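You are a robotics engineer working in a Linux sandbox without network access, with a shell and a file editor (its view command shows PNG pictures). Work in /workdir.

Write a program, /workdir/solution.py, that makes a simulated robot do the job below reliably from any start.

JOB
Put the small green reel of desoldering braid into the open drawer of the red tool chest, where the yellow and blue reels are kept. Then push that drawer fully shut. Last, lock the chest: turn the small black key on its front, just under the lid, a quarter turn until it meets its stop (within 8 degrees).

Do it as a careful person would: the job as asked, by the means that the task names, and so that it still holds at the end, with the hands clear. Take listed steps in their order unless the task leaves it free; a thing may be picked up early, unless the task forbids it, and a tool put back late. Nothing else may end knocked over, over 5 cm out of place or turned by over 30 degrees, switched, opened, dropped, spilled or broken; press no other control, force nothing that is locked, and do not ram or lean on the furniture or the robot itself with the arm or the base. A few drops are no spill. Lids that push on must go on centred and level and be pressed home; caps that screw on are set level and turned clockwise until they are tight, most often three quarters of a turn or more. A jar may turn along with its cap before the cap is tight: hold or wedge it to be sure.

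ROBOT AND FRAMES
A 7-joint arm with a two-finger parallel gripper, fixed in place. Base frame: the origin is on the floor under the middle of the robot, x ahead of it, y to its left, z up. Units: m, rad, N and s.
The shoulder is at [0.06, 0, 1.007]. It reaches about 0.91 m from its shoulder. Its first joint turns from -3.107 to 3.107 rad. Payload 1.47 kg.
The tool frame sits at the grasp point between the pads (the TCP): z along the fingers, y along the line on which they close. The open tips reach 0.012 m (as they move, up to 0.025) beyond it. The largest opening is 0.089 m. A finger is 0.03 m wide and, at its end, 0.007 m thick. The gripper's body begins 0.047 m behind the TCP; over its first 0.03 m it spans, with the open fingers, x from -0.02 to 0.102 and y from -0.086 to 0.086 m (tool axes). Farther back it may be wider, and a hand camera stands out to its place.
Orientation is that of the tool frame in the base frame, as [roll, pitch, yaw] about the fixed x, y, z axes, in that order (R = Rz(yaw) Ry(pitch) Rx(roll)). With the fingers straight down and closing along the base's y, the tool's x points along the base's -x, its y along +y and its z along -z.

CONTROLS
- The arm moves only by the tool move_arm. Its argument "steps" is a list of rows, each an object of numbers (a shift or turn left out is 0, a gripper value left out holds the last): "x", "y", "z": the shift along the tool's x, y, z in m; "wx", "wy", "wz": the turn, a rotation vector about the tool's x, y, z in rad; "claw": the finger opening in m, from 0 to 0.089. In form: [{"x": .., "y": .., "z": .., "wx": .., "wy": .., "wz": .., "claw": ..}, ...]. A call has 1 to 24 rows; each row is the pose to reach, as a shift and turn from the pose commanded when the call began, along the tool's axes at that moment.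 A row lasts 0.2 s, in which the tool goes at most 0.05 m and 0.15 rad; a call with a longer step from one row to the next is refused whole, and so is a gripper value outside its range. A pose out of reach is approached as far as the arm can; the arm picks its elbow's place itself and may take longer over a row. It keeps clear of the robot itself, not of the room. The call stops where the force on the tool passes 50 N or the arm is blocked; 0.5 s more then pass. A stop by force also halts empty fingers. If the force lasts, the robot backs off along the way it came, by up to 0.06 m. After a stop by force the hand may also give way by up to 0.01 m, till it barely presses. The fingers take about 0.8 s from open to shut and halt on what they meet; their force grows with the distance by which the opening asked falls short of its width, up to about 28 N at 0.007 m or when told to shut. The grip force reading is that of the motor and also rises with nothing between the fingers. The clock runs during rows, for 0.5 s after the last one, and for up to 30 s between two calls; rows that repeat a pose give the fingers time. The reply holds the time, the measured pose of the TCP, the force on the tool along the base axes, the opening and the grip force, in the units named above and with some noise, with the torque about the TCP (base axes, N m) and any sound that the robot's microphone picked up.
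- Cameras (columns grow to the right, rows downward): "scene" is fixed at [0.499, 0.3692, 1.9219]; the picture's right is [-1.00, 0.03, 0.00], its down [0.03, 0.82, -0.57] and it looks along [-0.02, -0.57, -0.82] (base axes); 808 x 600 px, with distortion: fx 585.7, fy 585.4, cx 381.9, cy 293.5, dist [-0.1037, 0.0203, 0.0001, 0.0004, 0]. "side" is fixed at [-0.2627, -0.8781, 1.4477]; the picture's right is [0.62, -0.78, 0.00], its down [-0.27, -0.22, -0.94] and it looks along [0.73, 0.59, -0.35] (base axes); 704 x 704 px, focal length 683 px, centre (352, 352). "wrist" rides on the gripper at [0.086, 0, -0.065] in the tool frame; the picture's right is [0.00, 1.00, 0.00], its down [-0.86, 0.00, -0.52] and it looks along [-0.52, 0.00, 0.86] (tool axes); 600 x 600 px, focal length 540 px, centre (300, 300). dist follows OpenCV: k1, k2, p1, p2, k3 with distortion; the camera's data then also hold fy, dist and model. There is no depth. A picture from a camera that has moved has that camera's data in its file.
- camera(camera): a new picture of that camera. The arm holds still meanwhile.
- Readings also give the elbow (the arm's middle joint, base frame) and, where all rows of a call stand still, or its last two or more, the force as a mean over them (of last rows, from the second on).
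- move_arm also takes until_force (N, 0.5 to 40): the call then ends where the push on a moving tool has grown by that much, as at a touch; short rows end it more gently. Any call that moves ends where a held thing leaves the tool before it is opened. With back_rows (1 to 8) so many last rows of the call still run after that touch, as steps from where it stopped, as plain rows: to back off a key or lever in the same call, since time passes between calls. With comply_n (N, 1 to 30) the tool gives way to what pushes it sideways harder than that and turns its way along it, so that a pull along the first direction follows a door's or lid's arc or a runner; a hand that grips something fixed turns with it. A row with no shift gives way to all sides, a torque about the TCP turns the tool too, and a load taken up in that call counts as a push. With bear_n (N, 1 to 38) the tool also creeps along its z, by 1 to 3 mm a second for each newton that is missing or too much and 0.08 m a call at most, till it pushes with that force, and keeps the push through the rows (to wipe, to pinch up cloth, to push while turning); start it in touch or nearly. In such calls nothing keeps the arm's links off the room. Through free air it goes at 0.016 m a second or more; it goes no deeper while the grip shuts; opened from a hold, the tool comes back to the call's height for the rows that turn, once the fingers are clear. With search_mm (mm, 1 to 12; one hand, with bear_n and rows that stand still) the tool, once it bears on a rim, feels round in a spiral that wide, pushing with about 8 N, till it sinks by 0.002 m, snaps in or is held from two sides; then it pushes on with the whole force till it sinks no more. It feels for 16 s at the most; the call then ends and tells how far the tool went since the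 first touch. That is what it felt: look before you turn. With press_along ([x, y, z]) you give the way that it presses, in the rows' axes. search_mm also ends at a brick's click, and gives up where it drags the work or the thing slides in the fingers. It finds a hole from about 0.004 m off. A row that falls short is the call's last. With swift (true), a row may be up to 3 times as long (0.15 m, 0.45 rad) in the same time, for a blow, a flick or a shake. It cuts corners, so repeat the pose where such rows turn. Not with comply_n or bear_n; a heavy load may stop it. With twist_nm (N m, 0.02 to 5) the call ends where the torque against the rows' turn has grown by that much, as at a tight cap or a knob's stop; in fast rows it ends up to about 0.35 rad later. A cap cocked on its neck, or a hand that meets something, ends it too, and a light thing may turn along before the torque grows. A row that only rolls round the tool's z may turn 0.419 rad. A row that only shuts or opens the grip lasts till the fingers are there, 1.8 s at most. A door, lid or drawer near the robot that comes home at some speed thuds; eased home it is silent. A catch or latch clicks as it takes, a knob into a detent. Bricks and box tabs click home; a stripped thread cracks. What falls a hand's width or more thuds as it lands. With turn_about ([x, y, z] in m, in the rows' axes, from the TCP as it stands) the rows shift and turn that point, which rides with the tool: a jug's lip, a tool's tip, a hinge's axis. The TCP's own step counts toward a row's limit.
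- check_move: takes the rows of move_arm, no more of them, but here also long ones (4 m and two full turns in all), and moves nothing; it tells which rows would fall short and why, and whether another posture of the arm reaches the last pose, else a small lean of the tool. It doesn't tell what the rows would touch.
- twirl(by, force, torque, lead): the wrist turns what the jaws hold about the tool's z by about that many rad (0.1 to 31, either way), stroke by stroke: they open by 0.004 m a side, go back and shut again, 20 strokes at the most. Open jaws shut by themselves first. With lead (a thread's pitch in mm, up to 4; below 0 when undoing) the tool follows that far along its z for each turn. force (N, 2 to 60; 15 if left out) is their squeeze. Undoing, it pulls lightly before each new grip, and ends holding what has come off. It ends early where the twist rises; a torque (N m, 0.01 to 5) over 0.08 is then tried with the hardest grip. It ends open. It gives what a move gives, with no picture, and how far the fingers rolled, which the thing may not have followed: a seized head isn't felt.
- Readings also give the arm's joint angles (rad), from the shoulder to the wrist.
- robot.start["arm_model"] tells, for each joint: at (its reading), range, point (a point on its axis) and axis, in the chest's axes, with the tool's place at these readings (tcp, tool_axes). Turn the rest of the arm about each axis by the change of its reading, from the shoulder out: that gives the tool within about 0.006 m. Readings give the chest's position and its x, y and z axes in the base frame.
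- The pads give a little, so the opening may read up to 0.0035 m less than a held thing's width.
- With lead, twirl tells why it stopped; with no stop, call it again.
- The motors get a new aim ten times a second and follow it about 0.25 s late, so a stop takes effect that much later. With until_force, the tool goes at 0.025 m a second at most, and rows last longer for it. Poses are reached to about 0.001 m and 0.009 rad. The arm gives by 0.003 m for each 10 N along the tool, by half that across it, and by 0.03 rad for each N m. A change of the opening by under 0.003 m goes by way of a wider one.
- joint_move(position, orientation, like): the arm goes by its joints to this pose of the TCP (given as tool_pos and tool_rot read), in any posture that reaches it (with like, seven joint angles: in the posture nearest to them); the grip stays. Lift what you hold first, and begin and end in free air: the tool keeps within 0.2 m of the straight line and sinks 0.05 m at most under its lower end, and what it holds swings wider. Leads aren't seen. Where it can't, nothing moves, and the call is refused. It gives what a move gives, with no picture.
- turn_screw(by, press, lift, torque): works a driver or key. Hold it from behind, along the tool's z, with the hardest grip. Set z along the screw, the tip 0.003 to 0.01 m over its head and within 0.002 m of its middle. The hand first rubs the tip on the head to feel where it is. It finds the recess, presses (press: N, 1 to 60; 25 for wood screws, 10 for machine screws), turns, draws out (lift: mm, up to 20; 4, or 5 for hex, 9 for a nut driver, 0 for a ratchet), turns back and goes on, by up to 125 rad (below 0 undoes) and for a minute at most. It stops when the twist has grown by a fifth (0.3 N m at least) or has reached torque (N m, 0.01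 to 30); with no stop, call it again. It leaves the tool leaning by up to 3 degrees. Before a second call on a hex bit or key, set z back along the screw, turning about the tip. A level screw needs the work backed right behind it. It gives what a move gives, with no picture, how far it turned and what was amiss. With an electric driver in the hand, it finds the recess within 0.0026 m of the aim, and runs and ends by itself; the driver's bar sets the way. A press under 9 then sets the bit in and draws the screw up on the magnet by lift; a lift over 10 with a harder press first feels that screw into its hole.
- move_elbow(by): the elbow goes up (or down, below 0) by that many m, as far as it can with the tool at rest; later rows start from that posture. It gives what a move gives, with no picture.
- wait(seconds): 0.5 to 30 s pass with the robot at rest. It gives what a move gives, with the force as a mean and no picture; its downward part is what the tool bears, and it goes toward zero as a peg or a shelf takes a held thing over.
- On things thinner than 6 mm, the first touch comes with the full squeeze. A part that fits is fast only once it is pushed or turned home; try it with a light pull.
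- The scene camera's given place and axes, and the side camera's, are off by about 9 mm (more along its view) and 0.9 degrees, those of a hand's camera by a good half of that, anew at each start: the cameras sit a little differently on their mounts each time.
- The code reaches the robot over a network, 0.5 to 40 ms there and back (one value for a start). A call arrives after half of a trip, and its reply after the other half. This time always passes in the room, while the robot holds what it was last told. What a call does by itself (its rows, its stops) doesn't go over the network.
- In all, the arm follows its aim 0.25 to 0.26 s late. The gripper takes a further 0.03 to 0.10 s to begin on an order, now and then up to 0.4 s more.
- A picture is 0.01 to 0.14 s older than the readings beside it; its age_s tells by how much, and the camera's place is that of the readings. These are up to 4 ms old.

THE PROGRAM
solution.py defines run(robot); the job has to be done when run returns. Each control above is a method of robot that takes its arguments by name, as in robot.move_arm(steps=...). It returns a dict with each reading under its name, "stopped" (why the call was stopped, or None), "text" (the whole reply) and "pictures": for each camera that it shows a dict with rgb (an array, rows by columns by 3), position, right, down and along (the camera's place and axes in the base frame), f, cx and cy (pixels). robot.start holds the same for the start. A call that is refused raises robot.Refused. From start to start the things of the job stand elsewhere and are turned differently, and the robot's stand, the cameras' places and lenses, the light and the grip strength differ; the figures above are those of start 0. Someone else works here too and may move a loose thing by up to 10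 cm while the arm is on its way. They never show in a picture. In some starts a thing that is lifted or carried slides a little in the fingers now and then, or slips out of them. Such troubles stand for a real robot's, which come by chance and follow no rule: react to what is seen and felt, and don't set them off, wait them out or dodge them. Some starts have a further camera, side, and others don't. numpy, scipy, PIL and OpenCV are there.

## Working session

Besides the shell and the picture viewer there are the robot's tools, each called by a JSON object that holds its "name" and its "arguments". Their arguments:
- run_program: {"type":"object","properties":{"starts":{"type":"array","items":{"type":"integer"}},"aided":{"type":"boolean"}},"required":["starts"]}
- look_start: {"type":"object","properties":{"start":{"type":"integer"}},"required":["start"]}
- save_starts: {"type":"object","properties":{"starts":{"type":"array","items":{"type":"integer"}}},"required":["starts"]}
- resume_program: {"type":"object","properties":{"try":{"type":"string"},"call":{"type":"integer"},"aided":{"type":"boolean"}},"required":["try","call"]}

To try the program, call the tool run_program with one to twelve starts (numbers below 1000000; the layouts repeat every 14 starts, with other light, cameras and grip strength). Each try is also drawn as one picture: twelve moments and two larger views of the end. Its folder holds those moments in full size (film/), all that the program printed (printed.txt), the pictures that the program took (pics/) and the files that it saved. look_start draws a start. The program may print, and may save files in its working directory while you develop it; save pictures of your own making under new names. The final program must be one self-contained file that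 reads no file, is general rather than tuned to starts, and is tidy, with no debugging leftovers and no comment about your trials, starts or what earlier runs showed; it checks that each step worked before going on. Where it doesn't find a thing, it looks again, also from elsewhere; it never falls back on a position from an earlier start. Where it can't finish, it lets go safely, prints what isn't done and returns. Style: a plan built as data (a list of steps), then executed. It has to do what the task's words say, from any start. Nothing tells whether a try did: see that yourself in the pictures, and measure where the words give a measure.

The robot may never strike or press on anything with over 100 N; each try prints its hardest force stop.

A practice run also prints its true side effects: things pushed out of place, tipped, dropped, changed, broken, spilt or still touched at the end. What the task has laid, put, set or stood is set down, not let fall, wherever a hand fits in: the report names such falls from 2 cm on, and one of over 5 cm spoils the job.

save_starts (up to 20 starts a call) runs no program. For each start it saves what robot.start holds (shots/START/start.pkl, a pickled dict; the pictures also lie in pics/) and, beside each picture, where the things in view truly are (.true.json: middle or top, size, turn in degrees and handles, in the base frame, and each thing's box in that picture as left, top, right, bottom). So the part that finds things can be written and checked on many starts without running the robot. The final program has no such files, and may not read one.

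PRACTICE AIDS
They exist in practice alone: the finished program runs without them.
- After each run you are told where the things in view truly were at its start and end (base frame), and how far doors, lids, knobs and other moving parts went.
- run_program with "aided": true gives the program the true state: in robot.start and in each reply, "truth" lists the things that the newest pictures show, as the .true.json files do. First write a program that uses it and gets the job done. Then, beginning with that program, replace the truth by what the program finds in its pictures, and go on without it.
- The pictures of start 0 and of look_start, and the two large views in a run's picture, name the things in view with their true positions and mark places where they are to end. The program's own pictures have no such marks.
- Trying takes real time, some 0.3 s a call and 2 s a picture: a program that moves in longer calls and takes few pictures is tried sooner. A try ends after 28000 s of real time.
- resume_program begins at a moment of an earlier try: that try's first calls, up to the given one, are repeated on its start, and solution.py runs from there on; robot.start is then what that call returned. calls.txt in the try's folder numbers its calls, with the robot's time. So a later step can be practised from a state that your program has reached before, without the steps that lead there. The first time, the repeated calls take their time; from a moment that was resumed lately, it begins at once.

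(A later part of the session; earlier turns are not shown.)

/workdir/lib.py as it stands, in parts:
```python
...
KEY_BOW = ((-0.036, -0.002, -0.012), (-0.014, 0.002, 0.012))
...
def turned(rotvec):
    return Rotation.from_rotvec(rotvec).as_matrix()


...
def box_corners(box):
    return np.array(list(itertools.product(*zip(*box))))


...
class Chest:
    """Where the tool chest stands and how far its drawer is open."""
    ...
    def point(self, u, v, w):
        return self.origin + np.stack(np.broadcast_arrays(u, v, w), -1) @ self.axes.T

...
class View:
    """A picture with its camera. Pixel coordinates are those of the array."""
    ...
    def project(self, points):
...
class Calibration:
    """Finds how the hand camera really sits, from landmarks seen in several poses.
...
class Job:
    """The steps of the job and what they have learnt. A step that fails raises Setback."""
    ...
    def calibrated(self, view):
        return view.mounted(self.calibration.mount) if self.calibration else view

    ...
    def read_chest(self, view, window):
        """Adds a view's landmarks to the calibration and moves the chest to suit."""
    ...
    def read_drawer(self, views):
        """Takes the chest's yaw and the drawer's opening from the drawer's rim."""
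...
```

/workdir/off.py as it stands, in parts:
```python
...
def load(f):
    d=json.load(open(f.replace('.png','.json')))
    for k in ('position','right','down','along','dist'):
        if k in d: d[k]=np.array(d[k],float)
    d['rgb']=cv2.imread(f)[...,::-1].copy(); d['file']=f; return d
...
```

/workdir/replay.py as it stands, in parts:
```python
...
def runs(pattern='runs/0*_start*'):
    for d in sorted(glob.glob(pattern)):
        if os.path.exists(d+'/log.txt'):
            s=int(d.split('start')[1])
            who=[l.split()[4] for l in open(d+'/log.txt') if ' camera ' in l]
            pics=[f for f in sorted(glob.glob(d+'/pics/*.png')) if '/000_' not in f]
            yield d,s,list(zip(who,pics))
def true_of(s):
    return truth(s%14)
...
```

{"name": "run_program", "arguments": {"starts": [100,101,102,103,104,105,106,107,108,109,110,111], "aided": false}}

```text
start 100: the program ran to its end; ended at 102 s after 72 calls; force stops 0; side effects: none; picture: runs/012_start100/film.png
truly, at the start (base frame, m): desoldering braid middle [0.677, 0.025, 0.905], turned -27.0 degrees; inside of the tool chest braid drawer top [0.462, 0.458, 1.114], turned -45.0 degrees; tool chest braid drawer middle [0.442, 0.438, 1.122], slid to 0.15 (shut 0.0, open 0.212); tool chest lock key middle [0.492, 0.417, 1.231], turned to 0.0 degrees (shut 0.0, open 90.0); desoldering braid middle [0.429, 0.425, 1.119], turned -35.0 degrees; desoldering braid middle [0.368, 0.481, 1.119], turned -51.0 degrees; desoldering braid middle [0.494, 0.495, 1.119], turned -39.0 degrees; desoldering braid middle [0.434, 0.554, 1.119], turned -46.0 degrees
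truly, at the end (base frame, m): desoldering braid middle [0.566, 0.457, 1.119], turned 0.0 degrees; tool chest braid drawer middle [0.548, 0.544, 1.122], slid to -0.0 (shut 0.0, open 0.212); tool chest lock key middle [0.492, 0.417, 1.231], turned to 90.0 degrees (shut 0.0, open 90.0); tool chest tweezers drawer middle [0.548, 0.544, 1.171], slid to 0.0 (shut 0.0, open 0.212); desoldering braid middle [0.535, 0.531, 1.119], turned -35.0 degrees; tool chest lid middle [0.67, 0.467, 1.29], turned to -0.0 degrees (shut 0.0, open 95.0); precision screwdriver middle [0.617, 0.416, 1.065], turned -44.0 degrees; desoldering braid middle [0.474, 0.587, 1.119], turned -51.0 degrees; flux pen middle [0.705, 0.3, 1.171], turned -40.0 degrees; tool chest drivers drawer middle [0.645, 0.443, 1.067], slid to 0.0 (shut 0.0, open 0.212); tool chest flux drawer middle [0.746, 0.345, 1.171], slid to 0.0 (shut 0.0, open 0.212); desoldering braid middle [0.6, 0.601, 1.119], turned -39.0 degrees; tool chest stubs drawer middle [0.746, 0.345, 1.122], slid to 0.0 (shut 0.0, open 0.212); tool chest boards drawer middle [0.645, 0.443, 1.006], slid to 0.0 (shut 0.0, open 0.212); desoldering braid middle [0.54, 0.66, 1.119], turned -46.0 degrees; flux pen middle [0.251, 0.434, 0.908], turned 35.0 degrees
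truly, parts that move: tool chest braid drawer slides from 0 (shut) to 212 (open) mm: 150 at the start, -0 to 150 on the way, -0 at the end; tool chest lock key turns from 0 (shut) to 90 (open) degrees: 0 at the start, 0 to 90 on the way, 90 at the end; tool chest tweezers drawer slides from 0 (shut) to 212 (open) mm: 0 at the start, 0 to 0 on the way, 0 at the end; tool chest lid turns from 0 (shut) to 95 (open) degrees: -0 at the start, -0 to -0 on the way, -0 at the end; tool chest drivers drawer slides from 0 (shut) to 212 (open) mm: 0 at the start, 0 to 0 on the way, 0 at the end; tool chest flux drawer slides from 0 (shut) to 212 (open) mm: 0 at the start, 0 to 0 on the way, 0 at the end; tool chest stubs drawer slides from 0 (shut) to 212 (open) mm: 0 at the start, 0 to 0 on the way, 0 at the end; tool chest boards drawer slides from 0 (shut) to 212 (open) mm: 0 at the start, 0 to 0 on the way, 0 at the end
lock at [0.5039 0.4292 1.2314], chest turned 45.1 degrees, drawer open 0.1499 m
green reel at [0.6772 0.0249 0.9059]
reel lies at [0.4595 0.3511 1.1199]
drawer stops -0.0003 m from shut
lock at [0.5047 0.4294 1.2306], key at 0 degrees
key turned to 90.0 degrees
key seen at 90 degrees
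Done: the reel is in the drawer, the drawer is shut and the chest is locked.

start 101: the program ran to its end; ended at 104 s after 72 calls; force stops 0; side effects: none; picture: runs/012_start101/film.png
truly, at the start (base frame, m): desoldering braid middle [-0.001, -0.752, 0.905], turned -60.0 degrees; inside of the tool chest braid drawer top [0.529, -0.462, 1.114], turned -135.0 degrees; tool chest braid drawer middle [0.509, -0.441, 1.122], slid to 0.15 (shut 0.0, open 0.212); tool chest lock key middle [0.488, -0.492, 1.231], turned to 0.0 degrees (shut 0.0, open 90.0); desoldering braid middle [0.552, -0.368, 1.119], turned -141.0 degrees; desoldering braid middle [0.496, -0.429, 1.119], turned -125.0 degrees
truly, at the end (base frame, m): desoldering braid middle [0.528, -0.567, 1.119], turned -25.0 degrees; tool chest braid drawer middle [0.615, -0.547, 1.122], slid to -0.0 (shut 0.0, open 0.212); tool chest lock key middle [0.488, -0.492, 1.231], turned to 90.0 degrees (shut 0.0, open 90.0); tool chest tweezers drawer middle [0.615, -0.547, 1.171], slid to 0.0 (shut 0.0, open 0.212); desoldering braid middle [0.602, -0.535, 1.119], turned -125.0 degrees; tool chest lid middle [0.538, -0.669, 1.29], turned to -0.0 degrees (shut 0.0, open 95.0); desoldering braid middle [0.658, -0.474, 1.119], turned -141.0 degrees; tool chest drivers drawer middle [0.514, -0.645, 1.067], slid to 0.0 (shut 0.0, open 0.212); flux pen middle [0.414, -0.744, 1.171], turned -133.0 degrees; tool chest flux drawer middle [0.416, -0.746, 1.171], slid to 0.0 (shut 0.0, open 0.212); desoldering braid middle [0.672, -0.6, 1.119], turned -129.0 degrees; tool chest stubs drawer middle [0.416, -0.746, 1.122], slid to 0.0 (shut 0.0, open 0.212); tool chest boards drawer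 middle [0.513, -0.645, 1.006], slid to 0.0 (shut 0.0, open 0.212); desoldering braid middle [0.731, -0.54, 1.119], turned -136.0 degrees; flux pen middle [0.504, -0.251, 0.908], turned -55.0 degrees; brass standoff middle [0.594, -0.325, 0.913], turned -135.0 degrees
truly, parts that move: tool chest braid drawer slides from 0 (shut) to 212 (open) mm: 150 at the start, -0 to 150 on the way, -0 at the end; tool chest lock key turns from 0 (shut) to 90 (open) degrees: 0 at the start, 0 to 90 on the way, 90 at the end; tool chest lid turns from 0 (shut) to 95 (open) degrees: -0 at the start, -0 to -0 on the way, -0 at the end; tool chest tweezers drawer slides from 0 (shut) to 212 (open) mm: 0 at the start, 0 to 0 on the way, 0 at the end; tool chest drivers drawer slides from 0 (shut) to 212 (open) mm: 0 at the start, 0 to 0 on the way, 0 at the end; tool chest flux drawer slides from 0 (shut) to 212 (open) mm: 0 at the start, 0 to 0 on the way, 0 at the end; tool chest stubs drawer slides from 0 (shut) to 212 (open) mm: 0 at the start, 0 to 0 on the way, 0 at the end; tool chest boards drawer slides from 0 (shut) to 212 (open) mm: 0 at the start, 0 to 0 on the way, 0 at the end
lock at [ 0.5    -0.5025  1.2315], chest turned -44.8 degrees, drawer open 0.1503 m
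green reel at [-0.001  -0.7506  0.906 ]
reel lies at [ 0.4211 -0.4593  1.12  ]
drawer stops -0.0012 m from shut
lock at [ 0.5007 -0.5031  1.2307], key at 0 degrees
key turned to 90.0 degrees
key seen at 90 degrees
Done: the reel is in the drawer, the drawer is shut and the chest is locked.

start 102: the program ran to its end; ended at 115 s after 87 calls; force stops 0; side effects: none; picture: runs/012_start102/film.png
truly, at the start (base frame, m): desoldering braid middle [0.808, -0.199, 0.905], turned 75.0 degrees; inside of the tool chest braid drawer top [0.462, 0.529, 1.114], turned -45.0 degrees; tool chest braid drawer middle [0.442, 0.509, 1.122], slid to 0.15 (shut 0.0, open 0.212); tool chest lock key middle [0.492, 0.488, 1.231], turned to 0.0 degrees (shut 0.0, open 90.0); desoldering braid middle [0.429, 0.496, 1.119], turned -35.0 degrees; desoldering braid middle [0.368, 0.552, 1.119], turned -51.0 degrees
truly, at the end (base frame, m): desoldering braid middle [0.566, 0.528, 1.119], turned 109.0 degrees; tool chest braid drawer middle [0.548, 0.615, 1.122], slid to -0.0 (shut 0.0, open 0.212); tool chest lock key middle [0.492, 0.488, 1.231], turned to 90.0 degrees (shut 0.0, open 90.0); tweezers middle [0.529, 0.603, 1.168], turned -46.0 degrees; tool chest tweezers drawer middle [0.548, 0.615, 1.171], slid to 0.0 (shut 0.0, open 0.212); desoldering braid middle [0.535, 0.602, 1.119], turned -35.0 degrees; tool chest lid middle [0.67, 0.538, 1.29], turned to -0.0 degrees (shut 0.0, open 95.0); desoldering braid middle [0.474, 0.658, 1.119], turned -51.0 degrees; tool chest drivers drawer middle [0.645, 0.514, 1.067], slid to 0.0 (shut 0.0, open 0.212); flux pen middle [0.745, 0.414, 1.171], turned -43.0 degrees; tool chest flux drawer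 middle [0.746, 0.416, 1.171], slid to 0.0 (shut 0.0, open 0.212); desoldering braid middle [0.6, 0.671, 1.119], turned -39.0 degrees; tool chest stubs drawer middle [0.746, 0.416, 1.122], slid to 0.0 (shut 0.0, open 0.212); tool chest boards drawer middle [0.645, 0.513, 1.006], slid to 0.0 (shut 0.0, open 0.212); desoldering braid middle [0.54, 0.731, 1.119], turned -46.0 degrees; flux pen middle [0.251, 0.504, 0.908], turned 35.0 degrees
truly, parts that move: tool chest braid drawer slides from 0 (shut) to 212 (open) mm: 150 at the start, -0 to 150 on the way, -0 at the end; tool chest lock key turns from 0 (shut) to 90 (open) degrees: 0 at the start, 0 to 90 on the way, 90 at the end; tool chest lid turns from 0 (shut) to 95 (open) degrees: -0 at the start, -0 to -0 on the way, -0 at the end; tool chest tweezers drawer slides from 0 (shut) to 212 (open) mm: 0 at the start, 0 to 0 on the way, 0 at the end; tool chest drivers drawer slides from 0 (shut) to 212 (open) mm: 0 at the start, 0 to 0 on the way, 0 at the end; tool chest flux drawer slides from 0 (shut) to 212 (open) mm: 0 at the start, 0 to 0 on the way, 0 at the end; tool chest stubs drawer slides from 0 (shut) to 212 (open) mm: 0 at the start, 0 to 0 on the way, 0 at the end; tool chest boards drawer slides from 0 (shut) to 212 (open) mm: 0 at the start, 0 to 0 on the way, 0 at the end
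lock at [0.504  0.5005 1.2315], chest turned 45.0 degrees, drawer open 0.1506 m
green reel at [ 0.8083 -0.1976  0.906 ]
pick up the reel: the reel has gone from under the hand
green reel at [ 0.795  -0.1361  0.906 ]
reel lies at [0.4591 0.4225 1.12  ]
drawer stops 0.0003 m from shut
lock at [0.5043 0.5012 1.2308], key at 0 degrees
key turned to 90.1 degrees
key seen at 90 degrees
Done: the reel is in the drawer, the drawer is shut and the chest is locked.

start 103: the program ran to its end; ended at 112 s after 89 calls; force stops 0; side effects: none; picture: runs/012_start103/film.png
truly, at the start (base frame, m): desoldering braid middle [0.089, -0.809, 0.905], turned -156.0 degrees; inside of the tool chest braid drawer top [0.564, -0.497, 1.114], turned -135.0 degrees; tool chest braid drawer middle [0.544, -0.477, 1.122], slid to 0.15 (shut 0.0, open 0.212); tool chest lock key middle [0.523, -0.527, 1.231], turned to 0.0 degrees (shut 0.0, open 90.0)
truly, at the end (base frame, m): desoldering braid middle [0.562, -0.602, 1.119], turned -125.0 degrees; tool chest braid drawer middle [0.65, -0.583, 1.122], slid to -0.0 (shut 0.0, open 0.212); tool chest lock key middle [0.523, -0.527, 1.231], turned to 90.0 degrees (shut 0.0, open 90.0); tweezers middle [0.638, -0.564, 1.168], turned -136.0 degrees; tool chest tweezers drawer middle [0.65, -0.583, 1.171], slid to 0.0 (shut 0.0, open 0.212); desoldering braid middle [0.637, -0.57, 1.119], turned -125.0 degrees; tool chest lid middle [0.574, -0.705, 1.29], turned to -0.0 degrees (shut 0.0, open 95.0); tool chest drivers drawer middle [0.549, -0.68, 1.067], slid to 0.0 (shut 0.0, open 0.212); tool chest flux drawer middle [0.452, -0.782, 1.171], slid to 0.0 (shut 0.0, open 0.212); desoldering braid middle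 [0.707, -0.635, 1.119], turned -129.0 degrees; tool chest stubs drawer middle [0.452, -0.782, 1.122], slid to 0.0 (shut 0.0, open 0.212); tool chest boards drawer middle [0.549, -0.68, 1.006], slid to 0.0 (shut 0.0, open 0.212); flux pen middle [0.54, -0.286, 0.908], turned -55.0 degrees; brass standoff middle [0.629, -0.36, 0.913], turned -135.0 degrees; tool chest spools drawer middle [0.548, -0.68, 0.941], slid to 0.0 (shut 0.0, open 0.212)
truly, parts that move: tool chest braid drawer slides from 0 (shut) to 212 (open) mm: 150 at the start, -0 to 150 on the way, -0 at the end; tool chest lock key turns from 0 (shut) to 90 (open) degrees: 0 at the start, 0 to 90 on the way, 90 at the end; tool chest lid turns from 0 (shut) to 95 (open) degrees: -0 at the start, -0 to -0 on the way, -0 at the end; tool chest tweezers drawer slides from 0 (shut) to 212 (open) mm: 0 at the start, 0 to 0 on the way, 0 at the end; tool chest flux drawer slides from 0 (shut) to 212 (open) mm: 0 at the start, 0 to 0 on the way, 0 at the end; tool chest drivers drawer slides from 0 (shut) to 212 (open) mm: 0 at the start, 0 to 0 on the way, 0 at the end; tool chest stubs drawer slides from 0 (shut) to 212 (open) mm: 0 at the start, 0 to 0 on the way, 0 at the end; tool chest boards drawer slides from 0 (shut) to 212 (open) mm: 0 at the start, 0 to 0 on the way, 0 at the end
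lock at [ 0.5344 -0.5384  1.2313], chest turned -45.1 degrees, drawer open 0.1513 m
green reel at [ 0.0884 -0.8064  0.9058]
pick up the reel: the reel has gone from under the hand
green reel at [ 0.0151 -0.7404  0.9058]
reel lies at [ 0.455  -0.4935  1.1198]
drawer stops -0.0014 m from shut
lock at [ 0.535  -0.539   1.2305], key at 0 degrees
key turned to 90.0 degrees
key seen at 90 degrees
Done: the reel is in the drawer, the drawer is shut and the chest is locked.

start 104: the program ran to its end; ended at 102 s after 72 calls; force stops 0; side effects: none; picture: runs/012_start104/film.png
truly, at the start (base frame, m): desoldering braid middle [0.034, -0.728, 0.905], turned 125.0 degrees; inside of the tool chest braid drawer top [0.494, -0.497, 1.114], turned -135.0 degrees; tool chest braid drawer middle [0.473, -0.477, 1.122], slid to 0.15 (shut 0.0, open 0.212); tool chest lock key middle [0.453, -0.527, 1.231], turned to 0.0 degrees (shut 0.0, open 90.0)
truly, at the end (base frame, m): desoldering braid middle [0.492, -0.602, 1.119], turned 158.0 degrees; tool chest braid drawer middle [0.58, -0.583, 1.122], slid to -0.0 (shut 0.0, open 0.212); tool chest lock key middle [0.453, -0.527, 1.231], turned to 90.0 degrees (shut 0.0, open 90.0); tool chest tweezers drawer middle [0.58, -0.583, 1.171], slid to 0.0 (shut 0.0, open 0.212); desoldering braid middle [0.567, -0.57, 1.119], turned -125.0 degrees; tool chest lid middle [0.503, -0.705, 1.29], turned to -0.0 degrees (shut 0.0, open 95.0); precision screwdriver middle [0.452, -0.653, 1.065], turned -134.0 degrees; tool chest drivers drawer middle [0.478, -0.68, 1.067], slid to 0.0 (shut 0.0, open 0.212); flux pen middle [0.379, -0.78, 1.171], turned -133.0 degrees; tool chest flux drawer middle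 [0.381, -0.782, 1.171], slid to 0.0 (shut 0.0, open 0.212); desoldering braid middle [0.636, -0.635, 1.119], turned -129.0 degrees; tool chest stubs drawer middle [0.381, -0.782, 1.122], slid to 0.0 (shut 0.0, open 0.212); tool chest boards drawer middle [0.478, -0.68, 1.006], slid to 0.0 (shut 0.0, open 0.212); flux pen middle [0.469, -0.286, 0.908], turned -55.0 degrees; brass standoff middle [0.559, -0.361, 0.913], turned -135.0 degrees; tool chest spools drawer middle [0.478, -0.68, 0.941], slid to 0.0 (shut 0.0, open 0.212)
truly, parts that move: tool chest braid drawer slides from 0 (shut) to 212 (open) mm: 150 at the start, -0 to 150 on the way, -0 at the end; tool chest lock key turns from 0 (shut) to 90 (open) degrees: 0 at the start, 0 to 90 on the way, 90 at the end; tool chest lid turns from 0 (shut) to 95 (open) degrees: -0 at the start, -0 to -0 on the way, -0 at the end; tool chest tweezers drawer slides from 0 (shut) to 212 (open) mm: 0 at the start, 0 to 0 on the way, 0 at the end; tool chest flux drawer slides from 0 (shut) to 212 (open) mm: 0 at the start, 0 to 0 on the way, 0 at the end; tool chest drivers drawer slides from 0 (shut) to 212 (open) mm: 0 at the start, 0 to 0 on the way, 0 at the end; tool chest boards drawer slides from 0 (shut) to 212 (open) mm: 0 at the start, 0 to 0 on the way, 0 at the end; tool chest stubs drawer slides from 0 (shut) to 212 (open) mm: 0 at the start, 0 to 0 on the way, 0 at the end
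lock at [ 0.4634 -0.5386  1.2312], chest turned -44.8 degrees, drawer open 0.1486 m
green reel at [ 0.0327 -0.73    0.9057]
reel lies at [ 0.3853 -0.4951  1.1197]
drawer stops -0.0018 m from shut
lock at [ 0.4636 -0.5394  1.2308], key at 0 degrees
key turned to 90.0 degrees
key seen at 90 degrees
Done: the reel is in the drawer, the drawer is shut and the chest is locked.

start 105: the program ran to its end; ended at 112 s after 82 calls; force stops 0; side effects: none; picture: runs/012_start105/film.png
truly, at the start (base frame, m): desoldering braid middle [0.512, -0.417, 0.905], turned -130.0 degrees; inside of the tool chest braid drawer top [0.751, 0.097, 1.114], turned -90.0 degrees; tool chest braid drawer middle [0.722, 0.097, 1.122], slid to 0.15 (shut 0.0, open 0.212); tool chest lock key middle [0.743, 0.047, 1.231], turned to 0.0 degrees (shut 0.0, open 90.0); desoldering braid middle [0.704, 0.097, 1.119], turned -80.0 degrees
truly, at the end (base frame, m): desoldering braid middle [0.823, 0.021, 1.119], turned -105.0 degrees; tool chest braid drawer middle [0.872, 0.097, 1.122], slid to -0.0 (shut 0.0, open 0.212); tool chest lock key middle [0.743, 0.047, 1.231], turned to 90.0 degrees (shut 0.0, open 90.0); tool chest tweezers drawer middle [0.872, 0.097, 1.171], slid to 0.0 (shut 0.0, open 0.212); desoldering braid middle [0.854, 0.097, 1.119], turned -80.0 degrees; tool chest lid middle [0.904, -0.043, 1.29], turned to -0.0 degrees (shut 0.0, open 95.0); tweezers middle [0.896, 0.094, 1.168], turned -86.0 degrees; desoldering braid middle [0.851, 0.179, 1.119], turned -96.0 degrees; tool chest drivers drawer middle [0.869, -0.043, 1.067], slid to 0.0 (shut 0.0, open 0.212); flux pen middle [0.869, -0.184, 1.171], turned -88.0 degrees;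 tool chest flux drawer middle [0.872, -0.184, 1.171], slid to 0.0 (shut 0.0, open 0.212); desoldering braid middle [0.949, 0.1, 1.119], turned -84.0 degrees; tool chest stubs drawer middle [0.872, -0.184, 1.122], slid to 0.0 (shut 0.0, open 0.212); tool chest boards drawer middle [0.869, -0.043, 1.006], slid to 0.0 (shut 0.0, open 0.212); desoldering braid middle [0.949, 0.184, 1.119], turned -91.0 degrees; flux pen middle [0.584, 0.229, 0.908], turned -10.0 degrees
truly, parts that move: tool chest braid drawer slides from 0 (shut) to 212 (open) mm: 150 at the start, -0 to 150 on the way, -0 at the end; tool chest lock key turns from 0 (shut) to 90 (open) degrees: 0 at the start, 0 to 90 on the way, 90 at the end; tool chest tweezers drawer slides from 0 (shut) to 212 (open) mm: 0 at the start, 0 to 0 on the way, 0 at the end; tool chest lid turns from 0 (shut) to 95 (open) degrees: -0 at the start, -0 to -0 on the way, -0 at the end; tool chest drivers drawer slides from 0 (shut) to 212 (open) mm: 0 at the start, 0 to 0 on the way, 0 at the end; tool chest flux drawer slides from 0 (shut) to 212 (open) mm: 0 at the start, 0 to 0 on the way, 0 at the end; tool chest stubs drawer slides from 0 (shut) to 212 (open) mm: 0 at the start, 0 to 0 on the way, 0 at the end; tool chest boards drawer slides from 0 (shut) to 212 (open) mm: 0 at the start, 0 to 0 on the way, 0 at the end
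lock at [0.7602 0.0464 1.2317], chest turned 0.2 degrees, drawer open 0.1508 m
green reel at [ 0.5121 -0.4176  0.9062]
pick up the reel: the reel has moved
green reel at [ 0.5081 -0.4681  0.9062]
reel lies at [0.6725 0.0207 1.1202]
drawer stops -0.0000 m from shut
lock at [0.7609 0.0462 1.2309], key at 0 degrees
key turned to 90.0 degrees
key seen at 90 degrees
Done: the reel is in the drawer, the drawer is shut and the chest is locked.

start 106: the program ran to its end; ended at 104 s after 71 calls; force stops 0; side effects: none; picture: runs/012_start106/film.png
truly, at the start (base frame, m): desoldering braid middle [-0.011, -0.791, 0.905], turned -139.0 degrees; inside of the tool chest braid drawer top [0.564, -0.497, 1.114], turned -135.0 degrees; tool chest braid drawer middle [0.544, -0.477, 1.122], slid to 0.15 (shut 0.0, open 0.212); tool chest lock key middle [0.523, -0.528, 1.231], turned to 0.0 degrees (shut 0.0, open 90.0)
truly, at the end (base frame, m): desoldering braid middle [0.563, -0.602, 1.119], turned -104.0 degrees; tool chest braid drawer middle [0.65, -0.583, 1.122], slid to -0.0 (shut 0.0, open 0.212); tool chest lock key middle [0.523, -0.528, 1.231], turned to 90.0 degrees (shut 0.0, open 90.0); tweezers middle [0.638, -0.564, 1.168], turned -136.0 degrees; tool chest tweezers drawer middle [0.65, -0.583, 1.171], slid to 0.0 (shut 0.0, open 0.212); desoldering braid middle [0.637, -0.57, 1.119], turned -125.0 degrees; tool chest lid middle [0.573, -0.705, 1.29], turned to -0.0 degrees (shut 0.0, open 95.0); desoldering braid middle [0.693, -0.51, 1.119], turned -141.0 degrees; tool chest drivers drawer middle [0.549, -0.68, 1.067], slid to 0.0 (shut 0.0, open 0.212); tool chest flux drawer middle [0.451, -0.782, 1.171], slid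 to 0.0 (shut 0.0, open 0.212); desoldering braid middle [0.707, -0.635, 1.119], turned -129.0 degrees; tool chest stubs drawer middle [0.451, -0.782, 1.122], slid to 0.0 (shut 0.0, open 0.212); tool chest boards drawer middle [0.549, -0.68, 1.006], slid to 0.0 (shut 0.0, open 0.212); desoldering braid middle [0.766, -0.576, 1.119], turned -136.0 degrees; flux pen middle [0.54, -0.286, 0.908], turned -55.0 degrees; brass standoff middle [0.629, -0.361, 0.913], turned -135.0 degrees
truly, parts that move: tool chest braid drawer slides from 0 (shut) to 212 (open) mm: 150 at the start, -0 to 150 on the way, -0 at the end; tool chest lock key turns from 0 (shut) to 90 (open) degrees: 0 at the start, 0 to 90 on the way, 90 at the end; tool chest lid turns from 0 (shut) to 95 (open) degrees: -0 at the start, -0 to -0 on the way, -0 at the end; tool chest tweezers drawer slides from 0 (shut) to 212 (open) mm: 0 at the start, 0 to 0 on the way, 0 at the end; tool chest flux drawer slides from 0 (shut) to 212 (open) mm: 0 at the start, 0 to 0 on the way, 0 at the end; tool chest drivers drawer slides from 0 (shut) to 212 (open) mm: 0 at the start, 0 to 0 on the way, 0 at the end; tool chest stubs drawer slides from 0 (shut) to 212 (open) mm: 0 at the start, 0 to 0 on the way, 0 at the end; tool chest boards drawer slides from 0 (shut) to 212 (open) mm: 0 at the start, 0 to 0 on the way, 0 at the end
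lock at [ 0.5348 -0.5372  1.2312], chest turned -45.0 degrees, drawer open 0.1501 m
green reel at [-0.0097 -0.7894  0.9057]
reel lies at [ 0.4561 -0.493   1.1197]
drawer stops -0.0022 m from shut
lock at [ 0.5353 -0.5381  1.2304], key at 8 degrees
key turned to 90.0 degrees
key seen at 90 degrees
Done: the reel is in the drawer, the drawer is shut and the chest is locked.

start 107: the program ran to its end; ended at 131 s after 101 calls; force stops 0; side effects: none; picture: runs/012_start107/film.png
truly, at the start (base frame, m): desoldering braid middle [0.02, -0.682, 0.905], turned 100.0 degrees; inside of the tool chest braid drawer top [0.529, -0.532, 1.114], turned -135.0 degrees; tool chest braid drawer middle [0.509, -0.512, 1.122], slid to 0.15 (shut 0.0, open 0.212); tool chest lock key middle [0.488, -0.563, 1.231], turned to 0.0 degrees (shut 0.0, open 90.0)
truly, at the end (base frame, m): desoldering braid middle [0.528, -0.638, 1.119], turned 140.0 degrees; tool chest braid drawer middle [0.615, -0.618, 1.122], slid to -0.0 (shut 0.0, open 0.212); tool chest lock key middle [0.488, -0.563, 1.231], turned to 90.0 degrees (shut 0.0, open 90.0); tool chest tweezers drawer middle [0.615, -0.618, 1.171], slid to 0.0 (shut 0.0, open 0.212); desoldering braid middle [0.602, -0.606, 1.119], turned -125.0 degrees; tool chest lid middle [0.538, -0.74, 1.29], turned to -0.0 degrees (shut 0.0, open 95.0); precision screwdriver middle [0.487, -0.688, 1.065], turned -134.0 degrees; desoldering braid middle [0.658, -0.545, 1.119], turned -141.0 degrees; tool chest drivers drawer middle [0.514, -0.716, 1.067], slid to 0.0 (shut 0.0, open 0.212); tool chest flux drawer middle [0.416, -0.817, 1.171], slid to 0.0 (shut 0.0, open 0.212); desoldering braid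 middle [0.672, -0.671, 1.119], turned -129.0 degrees; tool chest stubs drawer middle [0.416, -0.817, 1.122], slid to 0.0 (shut 0.0, open 0.212); tool chest boards drawer middle [0.513, -0.715, 1.006], slid to 0.0 (shut 0.0, open 0.212); desoldering braid middle [0.731, -0.611, 1.119], turned -136.0 degrees; flux pen middle [0.504, -0.321, 0.908], turned -55.0 degrees; brass standoff middle [0.594, -0.396, 0.913], turned -135.0 degrees
truly, parts that move: tool chest braid drawer slides from 0 (shut) to 212 (open) mm: 150 at the start, -0 to 150 on the way, -0 at the end; tool chest lock key turns from 0 (shut) to 90 (open) degrees: 0 at the start, 0 to 90 on the way, 90 at the end; tool chest lid turns from 0 (shut) to 95 (open) degrees: -0 at the start, -0 to -0 on the way, -0 at the end; tool chest tweezers drawer slides from 0 (shut) to 212 (open) mm: 0 at the start, 0 to 0 on the way, 0 at the end; tool chest flux drawer slides from 0 (shut) to 212 (open) mm: 0 at the start, 0 to 0 on the way, 0 at the end; tool chest drivers drawer slides from 0 (shut) to 212 (open) mm: 0 at the start, 0 to 0 on the way, 0 at the end; tool chest stubs drawer slides from 0 (shut) to 212 (open) mm: 0 at the start, 0 to 0 on the way, 0 at the end; tool chest boards drawer slides from 0 (shut) to 212 (open) mm: 0 at the start, 0 to 0 on the way, 0 at the end
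lock at [ 0.4995 -0.5735  1.2314], chest turned -45.0 degrees, drawer open 0.1504 m
green reel at [ 0.0196 -0.6807  0.9059]
pick up the reel: the reel has moved
green reel at [ 0.0341 -0.7346  0.9059]
carry the reel to the drawer: the reel slipped out of the fingers
green reel at [ 0.2657 -0.6142  0.9059]
reel lies at [ 0.4217 -0.5297  1.1199]
drawer stops -0.0012 m from shut
lock at [ 0.4998 -0.5741  1.2309], key at 0 degrees
key turned to 90.0 degrees
key seen at 90 degrees
Done: the reel is in the drawer, the drawer is shut and the chest is locked.

start 108: the program ran to its end; ended at 105 s after 73 calls; force stops 0; side effects: none; picture: runs/012_start108/film.png
truly, at the start (base frame, m): desoldering braid middle [0.436, -0.619, 0.905], turned -95.0 degrees; inside of the tool chest braid drawer top [0.65, -0.003, 1.114], turned -90.0 degrees; tool chest braid drawer middle [0.622, -0.003, 1.122], slid to 0.15 (shut 0.0, open 0.212); tool chest lock key middle [0.643, -0.053, 1.231], turned to 0.0 degrees (shut 0.0, open 90.0)
truly, at the end (base frame, m): desoldering braid middle [0.723, -0.08, 1.119], turned -51.0 degrees; tool chest braid drawer middle [0.772, -0.003, 1.122], slid to -0.0 (shut 0.0, open 0.212); tool chest lock key middle [0.643, -0.053, 1.231], turned to 90.0 degrees (shut 0.0, open 90.0); tool chest tweezers drawer middle [0.772, -0.003, 1.171], slid to 0.0 (shut 0.0, open 0.212); desoldering braid middle [0.754, -0.003, 1.119], turned -80.0 degrees; tool chest lid middle [0.804, -0.143, 1.29], turned to -0.0 degrees (shut 0.0, open 95.0); tweezers middle [0.796, -0.006, 1.168], turned -86.0 degrees; desoldering braid middle [0.75, 0.079, 1.119], turned -96.0 degrees; tool chest drivers drawer middle [0.769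, -0.143, 1.067], slid to 0.0 (shut 0.0, open 0.212); flux pen middle [0.769, -0.284, 1.171], turned -88.0 degrees; tool chest flux drawer middle [0.772, -0.284, 1.171], slid to 0.0 (shut 0.0, open 0.212); desoldering braid middle [0.849, 0.0, 1.119], turned -84.0 degrees; tool chest stubs drawer middle [0.772, -0.284, 1.122], slid to 0.0 (shut 0.0, open 0.212); tool chest boards drawer middle [0.769, -0.143, 1.006], slid to 0.0 (shut 0.0, open 0.212); desoldering braid middle [0.849, 0.084, 1.119], turned -91.0 degrees; flux pen middle [0.833, -0.293, 1.171], turned -94.0 degrees
truly, parts that move: tool chest braid drawer slides from 0 (shut) to 212 (open) mm: 150 at the start, -0 to 150 on the way, -0 at the end; tool chest lock key turns from 0 (shut) to 90 (open) degrees: 0 at the start, 0 to 90 on the way, 90 at the end; tool chest lid turns from 0 (shut) to 95 (open) degrees: -0 at the start, -0 to -0 on the way, -0 at the end; tool chest tweezers drawer slides from 0 (shut) to 212 (open) mm: 0 at the start, 0 to 0 on the way, 0 at the end; tool chest drivers drawer slides from 0 (shut) to 212 (open) mm: 0 at the start, 0 to 0 on the way, 0 at the end; tool chest flux drawer slides from 0 (shut) to 212 (open) mm: 0 at the start, 0 to 0 on the way, 0 at the end; tool chest stubs drawer slides from 0 (shut) to 212 (open) mm: 0 at the start, 0 to 0 on the way, 0 at the end; tool chest boards drawer slides from 0 (shut) to 212 (open) mm: 0 at the start, 0 to 0 on the way, 0 at the end
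lock at [ 0.6589 -0.0538  1.2315], chest turned 0.1 degrees, drawer open 0.1506 m
green reel at [ 0.4353 -0.6197  0.906 ]
reel lies at [ 0.5709 -0.0799  1.12  ]
drawer stops -0.0011 m from shut
lock at [ 0.6598 -0.0541  1.2307], key at 0 degrees
key turned to 90.0 degrees
key seen at 92 degrees
Done: the reel is in the drawer, the drawer is shut and the chest is locked.

start 109: the program ran to its end; ended at 107 s after 75 calls; force stops 0; side effects: none; picture: runs/012_start109/film.png
truly, at the start (base frame, m): desoldering braid middle [0.776, -0.157, 0.905], turned 22.0 degrees; inside of the tool chest braid drawer top [0.532, 0.458, 1.114], turned -45.0 degrees; tool chest braid drawer middle [0.512, 0.438, 1.122], slid to 0.15 (shut 0.0, open 0.212); tool chest lock key middle [0.563, 0.417, 1.231], turned to 0.0 degrees (shut 0.0, open 90.0); desoldering braid middle [0.5, 0.425, 1.119], turned -35.0 degrees; desoldering braid middle [0.439, 0.481, 1.119], turned -51.0 degrees
truly, at the end (base frame, m): desoldering braid middle [0.637, 0.456, 1.119], turned 34.0 degrees; tool chest braid drawer middle [0.618, 0.544, 1.122], slid to -0.0 (shut 0.0, open 0.212); tool chest lock key middle [0.563, 0.417, 1.231], turned to 90.0 degrees (shut 0.0, open 90.0); tool chest tweezers drawer middle [0.618, 0.544, 1.171], slid to 0.0 (shut 0.0, open 0.212); desoldering braid middle [0.606, 0.531, 1.119], turned -35.0 degrees; tool chest lid middle [0.74, 0.468, 1.29], turned to -0.0 degrees (shut 0.0, open 95.0); precision screwdriver middle [0.688, 0.416, 1.065], turned -44.0 degrees; desoldering braid middle [0.545, 0.587, 1.119], turned -51.0 degrees; tool chest drivers drawer middle [0.716, 0.443, 1.067], slid to 0.0 (shut 0.0, open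 0.212); tool chest flux drawer middle [0.817, 0.346, 1.171], slid to 0.0 (shut 0.0, open 0.212); desoldering braid middle [0.67, 0.601, 1.119], turned -39.0 degrees; tool chest stubs drawer middle [0.817, 0.346, 1.122], slid to 0.0 (shut 0.0, open 0.212); tool chest boards drawer middle [0.715, 0.443, 1.006], slid to 0.0 (shut 0.0, open 0.212); flux pen middle [0.321, 0.434, 0.908], turned 35.0 degrees; brass standoff middle [0.396, 0.523, 0.913], turned -45.0 degrees; tool chest spools drawer middle [0.715, 0.443, 0.941], slid to 0.0 (shut 0.0, open 0.212)
truly, parts that move: tool chest braid drawer slides from 0 (shut) to 212 (open) mm: 150 at the start, -0 to 150 on the way, -0 at the end; tool chest lock key turns from 0 (shut) to 90 (open) degrees: 0 at the start, 0 to 90 on the way, 90 at the end; tool chest tweezers drawer slides from 0 (shut) to 212 (open) mm: 0 at the start, 0 to 0 on the way, 0 at the end; tool chest lid turns from 0 (shut) to 95 (open) degrees: -0 at the start, -0 to -0 on the way, -0 at the end; tool chest drivers drawer slides from 0 (shut) to 212 (open) mm: 0 at the start, 0 to 0 on the way, 0 at the end; tool chest flux drawer slides from 0 (shut) to 212 (open) mm: 0 at the start, 0 to 0 on the way, 0 at the end; tool chest boards drawer slides from 0 (shut) to 212 (open) mm: 0 at the start, 0 to 0 on the way, 0 at the end; tool chest stubs drawer slides from 0 (shut) to 212 (open) mm: 0 at the start, 0 to 0 on the way, 0 at the end
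lock at [0.5749 0.4293 1.2312], chest turned 45.1 degrees, drawer open 0.1493 m
green reel at [ 0.7774 -0.1567  0.9057]
reel lies at [0.5306 0.3505 1.1197]
drawer stops -0.0001 m from shut
lock at [0.5758 0.4296 1.2307], key at 0 degrees
key turned to 90.0 degrees
key seen at 92 degrees
Done: the reel is in the drawer, the drawer is shut and the chest is locked.

start 110: the program ran to its end; ended at 120 s after 93 calls; force stops 0; side effects: desoldering braid was let fall 4 cm into its place; picture: runs/012_start110/film.png
truly, at the start (base frame, m): desoldering braid middle [0.733, -0.245, 0.905], turned -55.0 degrees; inside of the tool chest braid drawer top [0.462, 0.388, 1.114], turned -45.0 degrees; tool chest braid drawer middle [0.441, 0.367, 1.122], slid to 0.15 (shut 0.0, open 0.212); tool chest lock key middle [0.492, 0.347, 1.231], turned to 0.0 degrees (shut 0.0, open 90.0)
truly, at the end (base frame, m): desoldering braid middle [0.574, 0.39, 1.119], turned 10.0 degrees; tool chest braid drawer middle [0.547, 0.474, 1.122], slid to -0.0 (shut 0.0, open 0.212); tool chest lock key middle [0.492, 0.347, 1.231], turned to 90.0 degrees (shut 0.0, open 90.0); tool chest tweezers drawer middle [0.547, 0.474, 1.171], slid to 0.0 (shut 0.0, open 0.212); desoldering braid middle [0.535, 0.461, 1.119], turned -35.0 degrees; tool chest lid middle [0.669, 0.397, 1.29], turned to -0.0 degrees (shut 0.0, open 95.0); desoldering braid middle [0.474, 0.516, 1.119], turned -51.0 degrees; tool chest drivers drawer middle [0.645, 0.372, 1.067], slid to 0.0 (shut 0.0, open 0.212); tool chest flux drawer middle [0.746, 0.275, 1.171], slid to 0.0 (shut 0.0, open 0.212); desoldering braid middle [0.6, 0.53, 1.119], turned -39.0 degrees; tool chest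 stubs drawer middle [0.746, 0.275, 1.122], slid to 0.0 (shut 0.0, open 0.212); tool chest boards drawer middle [0.645, 0.372, 1.006], slid to 0.0 (shut 0.0, open 0.212); flux pen middle [0.251, 0.363, 0.908], turned 35.0 degrees; brass standoff middle [0.325, 0.453, 0.913], turned -45.0 degrees; tool chest spools drawer middle [0.644, 0.372, 0.941], slid to 0.0 (shut 0.0, open 0.212)
truly, parts that move: tool chest braid drawer slides from 0 (shut) to 212 (open) mm: 150 at the start, -0 to 150 on the way, -0 at the end; tool chest lock key turns from 0 (shut) to 90 (open) degrees: 0 at the start, 0 to 90 on the way, 90 at the end; tool chest lid turns from 0 (shut) to 95 (open) degrees: -0 at the start, -0 to -0 on the way, -0 at the end; tool chest tweezers drawer slides from 0 (shut) to 212 (open) mm: 0 at the start, 0 to 0 on the way, 0 at the end; tool chest drivers drawer slides from 0 (shut) to 212 (open) mm: 0 at the start, 0 to 0 on the way, 0 at the end; tool chest flux drawer slides from 0 (shut) to 212 (open) mm: 0 at the start, 0 to 0 on the way, 0 at the end; tool chest stubs drawer slides from 0 (shut) to 212 (open) mm: 0 at the start, 0 to 0 on the way, 0 at the end; tool chest boards drawer slides from 0 (shut) to 212 (open) mm: 0 at the start, 0 to 0 on the way, 0 at the end
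lock at [0.5047 0.3599 1.2312], chest turned 45.2 degrees, drawer open 0.1519 m
green reel at [ 0.7337 -0.244   0.9057]
carry the reel to the drawer: the reel slipped out of the fingers
green reel at [ 0.6776 -0.1534  0.9057]
carry the reel to the drawer: the reel slipped out of the fingers
green reel at [0.4666 0.2837 1.1197]
reel lies at [0.4666 0.2841 1.1197]
drawer stops 0.0011 m from shut
lock at [0.5052 0.3601 1.231 ], key at 0 degrees
key turned to 90.1 degrees
key seen at 84 degrees
Done: the reel is in the drawer, the drawer is shut and the chest is locked.

start 111: the program ran to its end; ended at 104 s after 73 calls; force stops 0; side effects: none; picture: runs/012_start111/film.png
truly, at the start (base frame, m): desoldering braid middle [0.563, -0.527, 0.905], turned -144.0 degrees; inside of the tool chest braid drawer top [0.651, 0.047, 1.114], turned -90.0 degrees; tool chest braid drawer middle [0.622, 0.047, 1.122], slid to 0.15 (shut 0.0, open 0.212); tool chest lock key middle [0.643, -0.003, 1.231], turned to 0.0 degrees (shut 0.0, open 90.0); desoldering braid middle [0.6, 0.13, 1.119], turned -96.0 degrees; desoldering braid middle [0.604, 0.047, 1.119], turned -80.0 degrees; desoldering braid middle [0.699, 0.135, 1.119], turned -91.0 degrees
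truly, at the end (base frame, m): desoldering braid middle [0.723, -0.027, 1.119], turned -114.0 degrees; tool chest braid drawer middle [0.772, 0.047, 1.122], slid to -0.0 (shut 0.0, open 0.212); tool chest lock key middle [0.643, -0.003, 1.231], turned to 90.0 degrees (shut 0.0, open 90.0); tool chest tweezers drawer middle [0.772, 0.047, 1.171], slid to 0.0 (shut 0.0, open 0.212); desoldering braid middle [0.754, 0.047, 1.119], turned -80.0 degrees; tool chest lid middle [0.804, -0.093, 1.29], turned to -0.0 degrees (shut 0.0, open 95.0); desoldering braid middle [0.75, 0.13, 1.119], turned -96.0 degrees; flux pen middle [0.711, -0.236, 1.171], turned -85.0 degrees; tool chest drivers drawer middle [0.769, -0.093, 1.067], slid to 0.0 (shut 0.0, open 0.212); flux pen middle [0.769, -0.234, 1.171], turned -88.0 degrees; flux brush middle [0.799, -0.221, 1.224], turned -88.0 degrees; tool chest flux drawer middle [0.772, -0.234, 1.171], slid to 0.0 (shut 0.0, open 0.212); desoldering braid middle [0.849, 0.051, 1.119], turned -84.0 degrees; tool chest stubs drawer middle [0.772, -0.234, 1.122], slid to 0.0 (shut 0.0, open 0.212); tool chest boards drawer middle [0.769, -0.093, 1.006], slid to 0.0 (shut 0.0, open 0.212); flux pen middle [0.484, 0.179, 0.908], turned -10.0 degrees
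truly, parts that move: tool chest braid drawer slides from 0 (shut) to 212 (open) mm: 150 at the start, -0 to 150 on the way, -0 at the end; tool chest lock key turns from 0 (shut) to 90 (open) degrees: 0 at the start, 0 to 90 on the way, 90 at the end; tool chest tweezers drawer slides from 0 (shut) to 212 (open) mm: 0 at the start, 0 to 0 on the way, 0 at the end; tool chest lid turns from 0 (shut) to 95 (open) degrees: -0 at the start, -0 to -0 on the way, -0 at the end; tool chest drivers drawer slides from 0 (shut) to 212 (open) mm: 0 at the start, 0 to 0 on the way, 0 at the end; tool chest flux drawer slides from 0 (shut) to 212 (open) mm: 0 at the start, 0 to 0 on the way, 0 at the end; tool chest stubs drawer slides from 0 (shut) to 212 (open) mm: 0 at the start, 0 to 0 on the way, 0 at the end; tool chest boards drawer slides from 0 (shut) to 212 (open) mm: 0 at the start, 0 to 0 on the way, 0 at the end
lock at [ 0.6588 -0.0018  1.2314], chest turned 0.3 degrees, drawer open 0.1504 m
green reel at [ 0.5622 -0.5263  0.9059]
reel lies at [ 0.5715 -0.0263  1.1199]
drawer stops -0.0016 m from shut
lock at [ 0.6594 -0.002   1.2307], key at 0 degrees
key turned to 90.0 degrees
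key seen at 88 degrees
Done: the reel is in the drawer, the drawer is shut and the chest is locked.
```

```bash
cd /workdir && cat > t_key.py <<'EOF'
from replay import *
def cases(pattern='runs/0*_start*'):
    for d,s,P in runs(pattern):
        if d[5:8] in ('009','010','011'): continue
        tc,tr=true_of(s)
        M=[View(load(f)) for w,f in P if 'measure_chest' in w][-5:]; K=[View(load(f)) for w,f in P if 'take_key' in w][:3]; L=[View(load(f)) for w,f in P if 'release_key' in w][-1:]
        if len(K)<3 or not L: continue
        j=Job(R); j.chest=c=Chest(tc.point(.004,.003,0),tc.yaw+.01,.15); j.calibration=Calibration(c.origin)
        for v in M: j.read_chest(v,.02)
        j.read_drawer(M); c.opening=0
        for v in K: j.read_chest(v,.012)
        yield s,c,[j.calibrated(v) for v in K],[j.calibrated(v) for v in L]
if __name__=='__main__':
    C=list(cases()); pickle.dump(C,open('v/keys.pkl','wb')); T=[]
    for s,c,K,L in C:
        if s in (106,110,111):
            row=[]
            for v,a in zip(K+L,(0,0,0,90)):
                im=np.clip(v.rgb,0,255).astype(np.uint8).copy(); p=v.project(c.point(-.02,0,0)).astype(int)
                im=cv2.resize(im[p[1]-60:p[1]+60,p[0]-60:p[0]+60],None,fx=3,fy=3)
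                cs=box_corners(KEY_BOW)@turned([np.radians(a),0,0]).T
                cv2.polylines(im,[cv2.convexHull(np.int32((v.project(c.point(*cs.T))-p+60.5)*3))],True,(0,255,0),1); row.append(im)
            T.append(np.hstack(row))
    cv2.imwrite('v/a.png',np.vstack(T)[...,::-1])
EOF
python3 t_key.py
```

```text
(no output)
```

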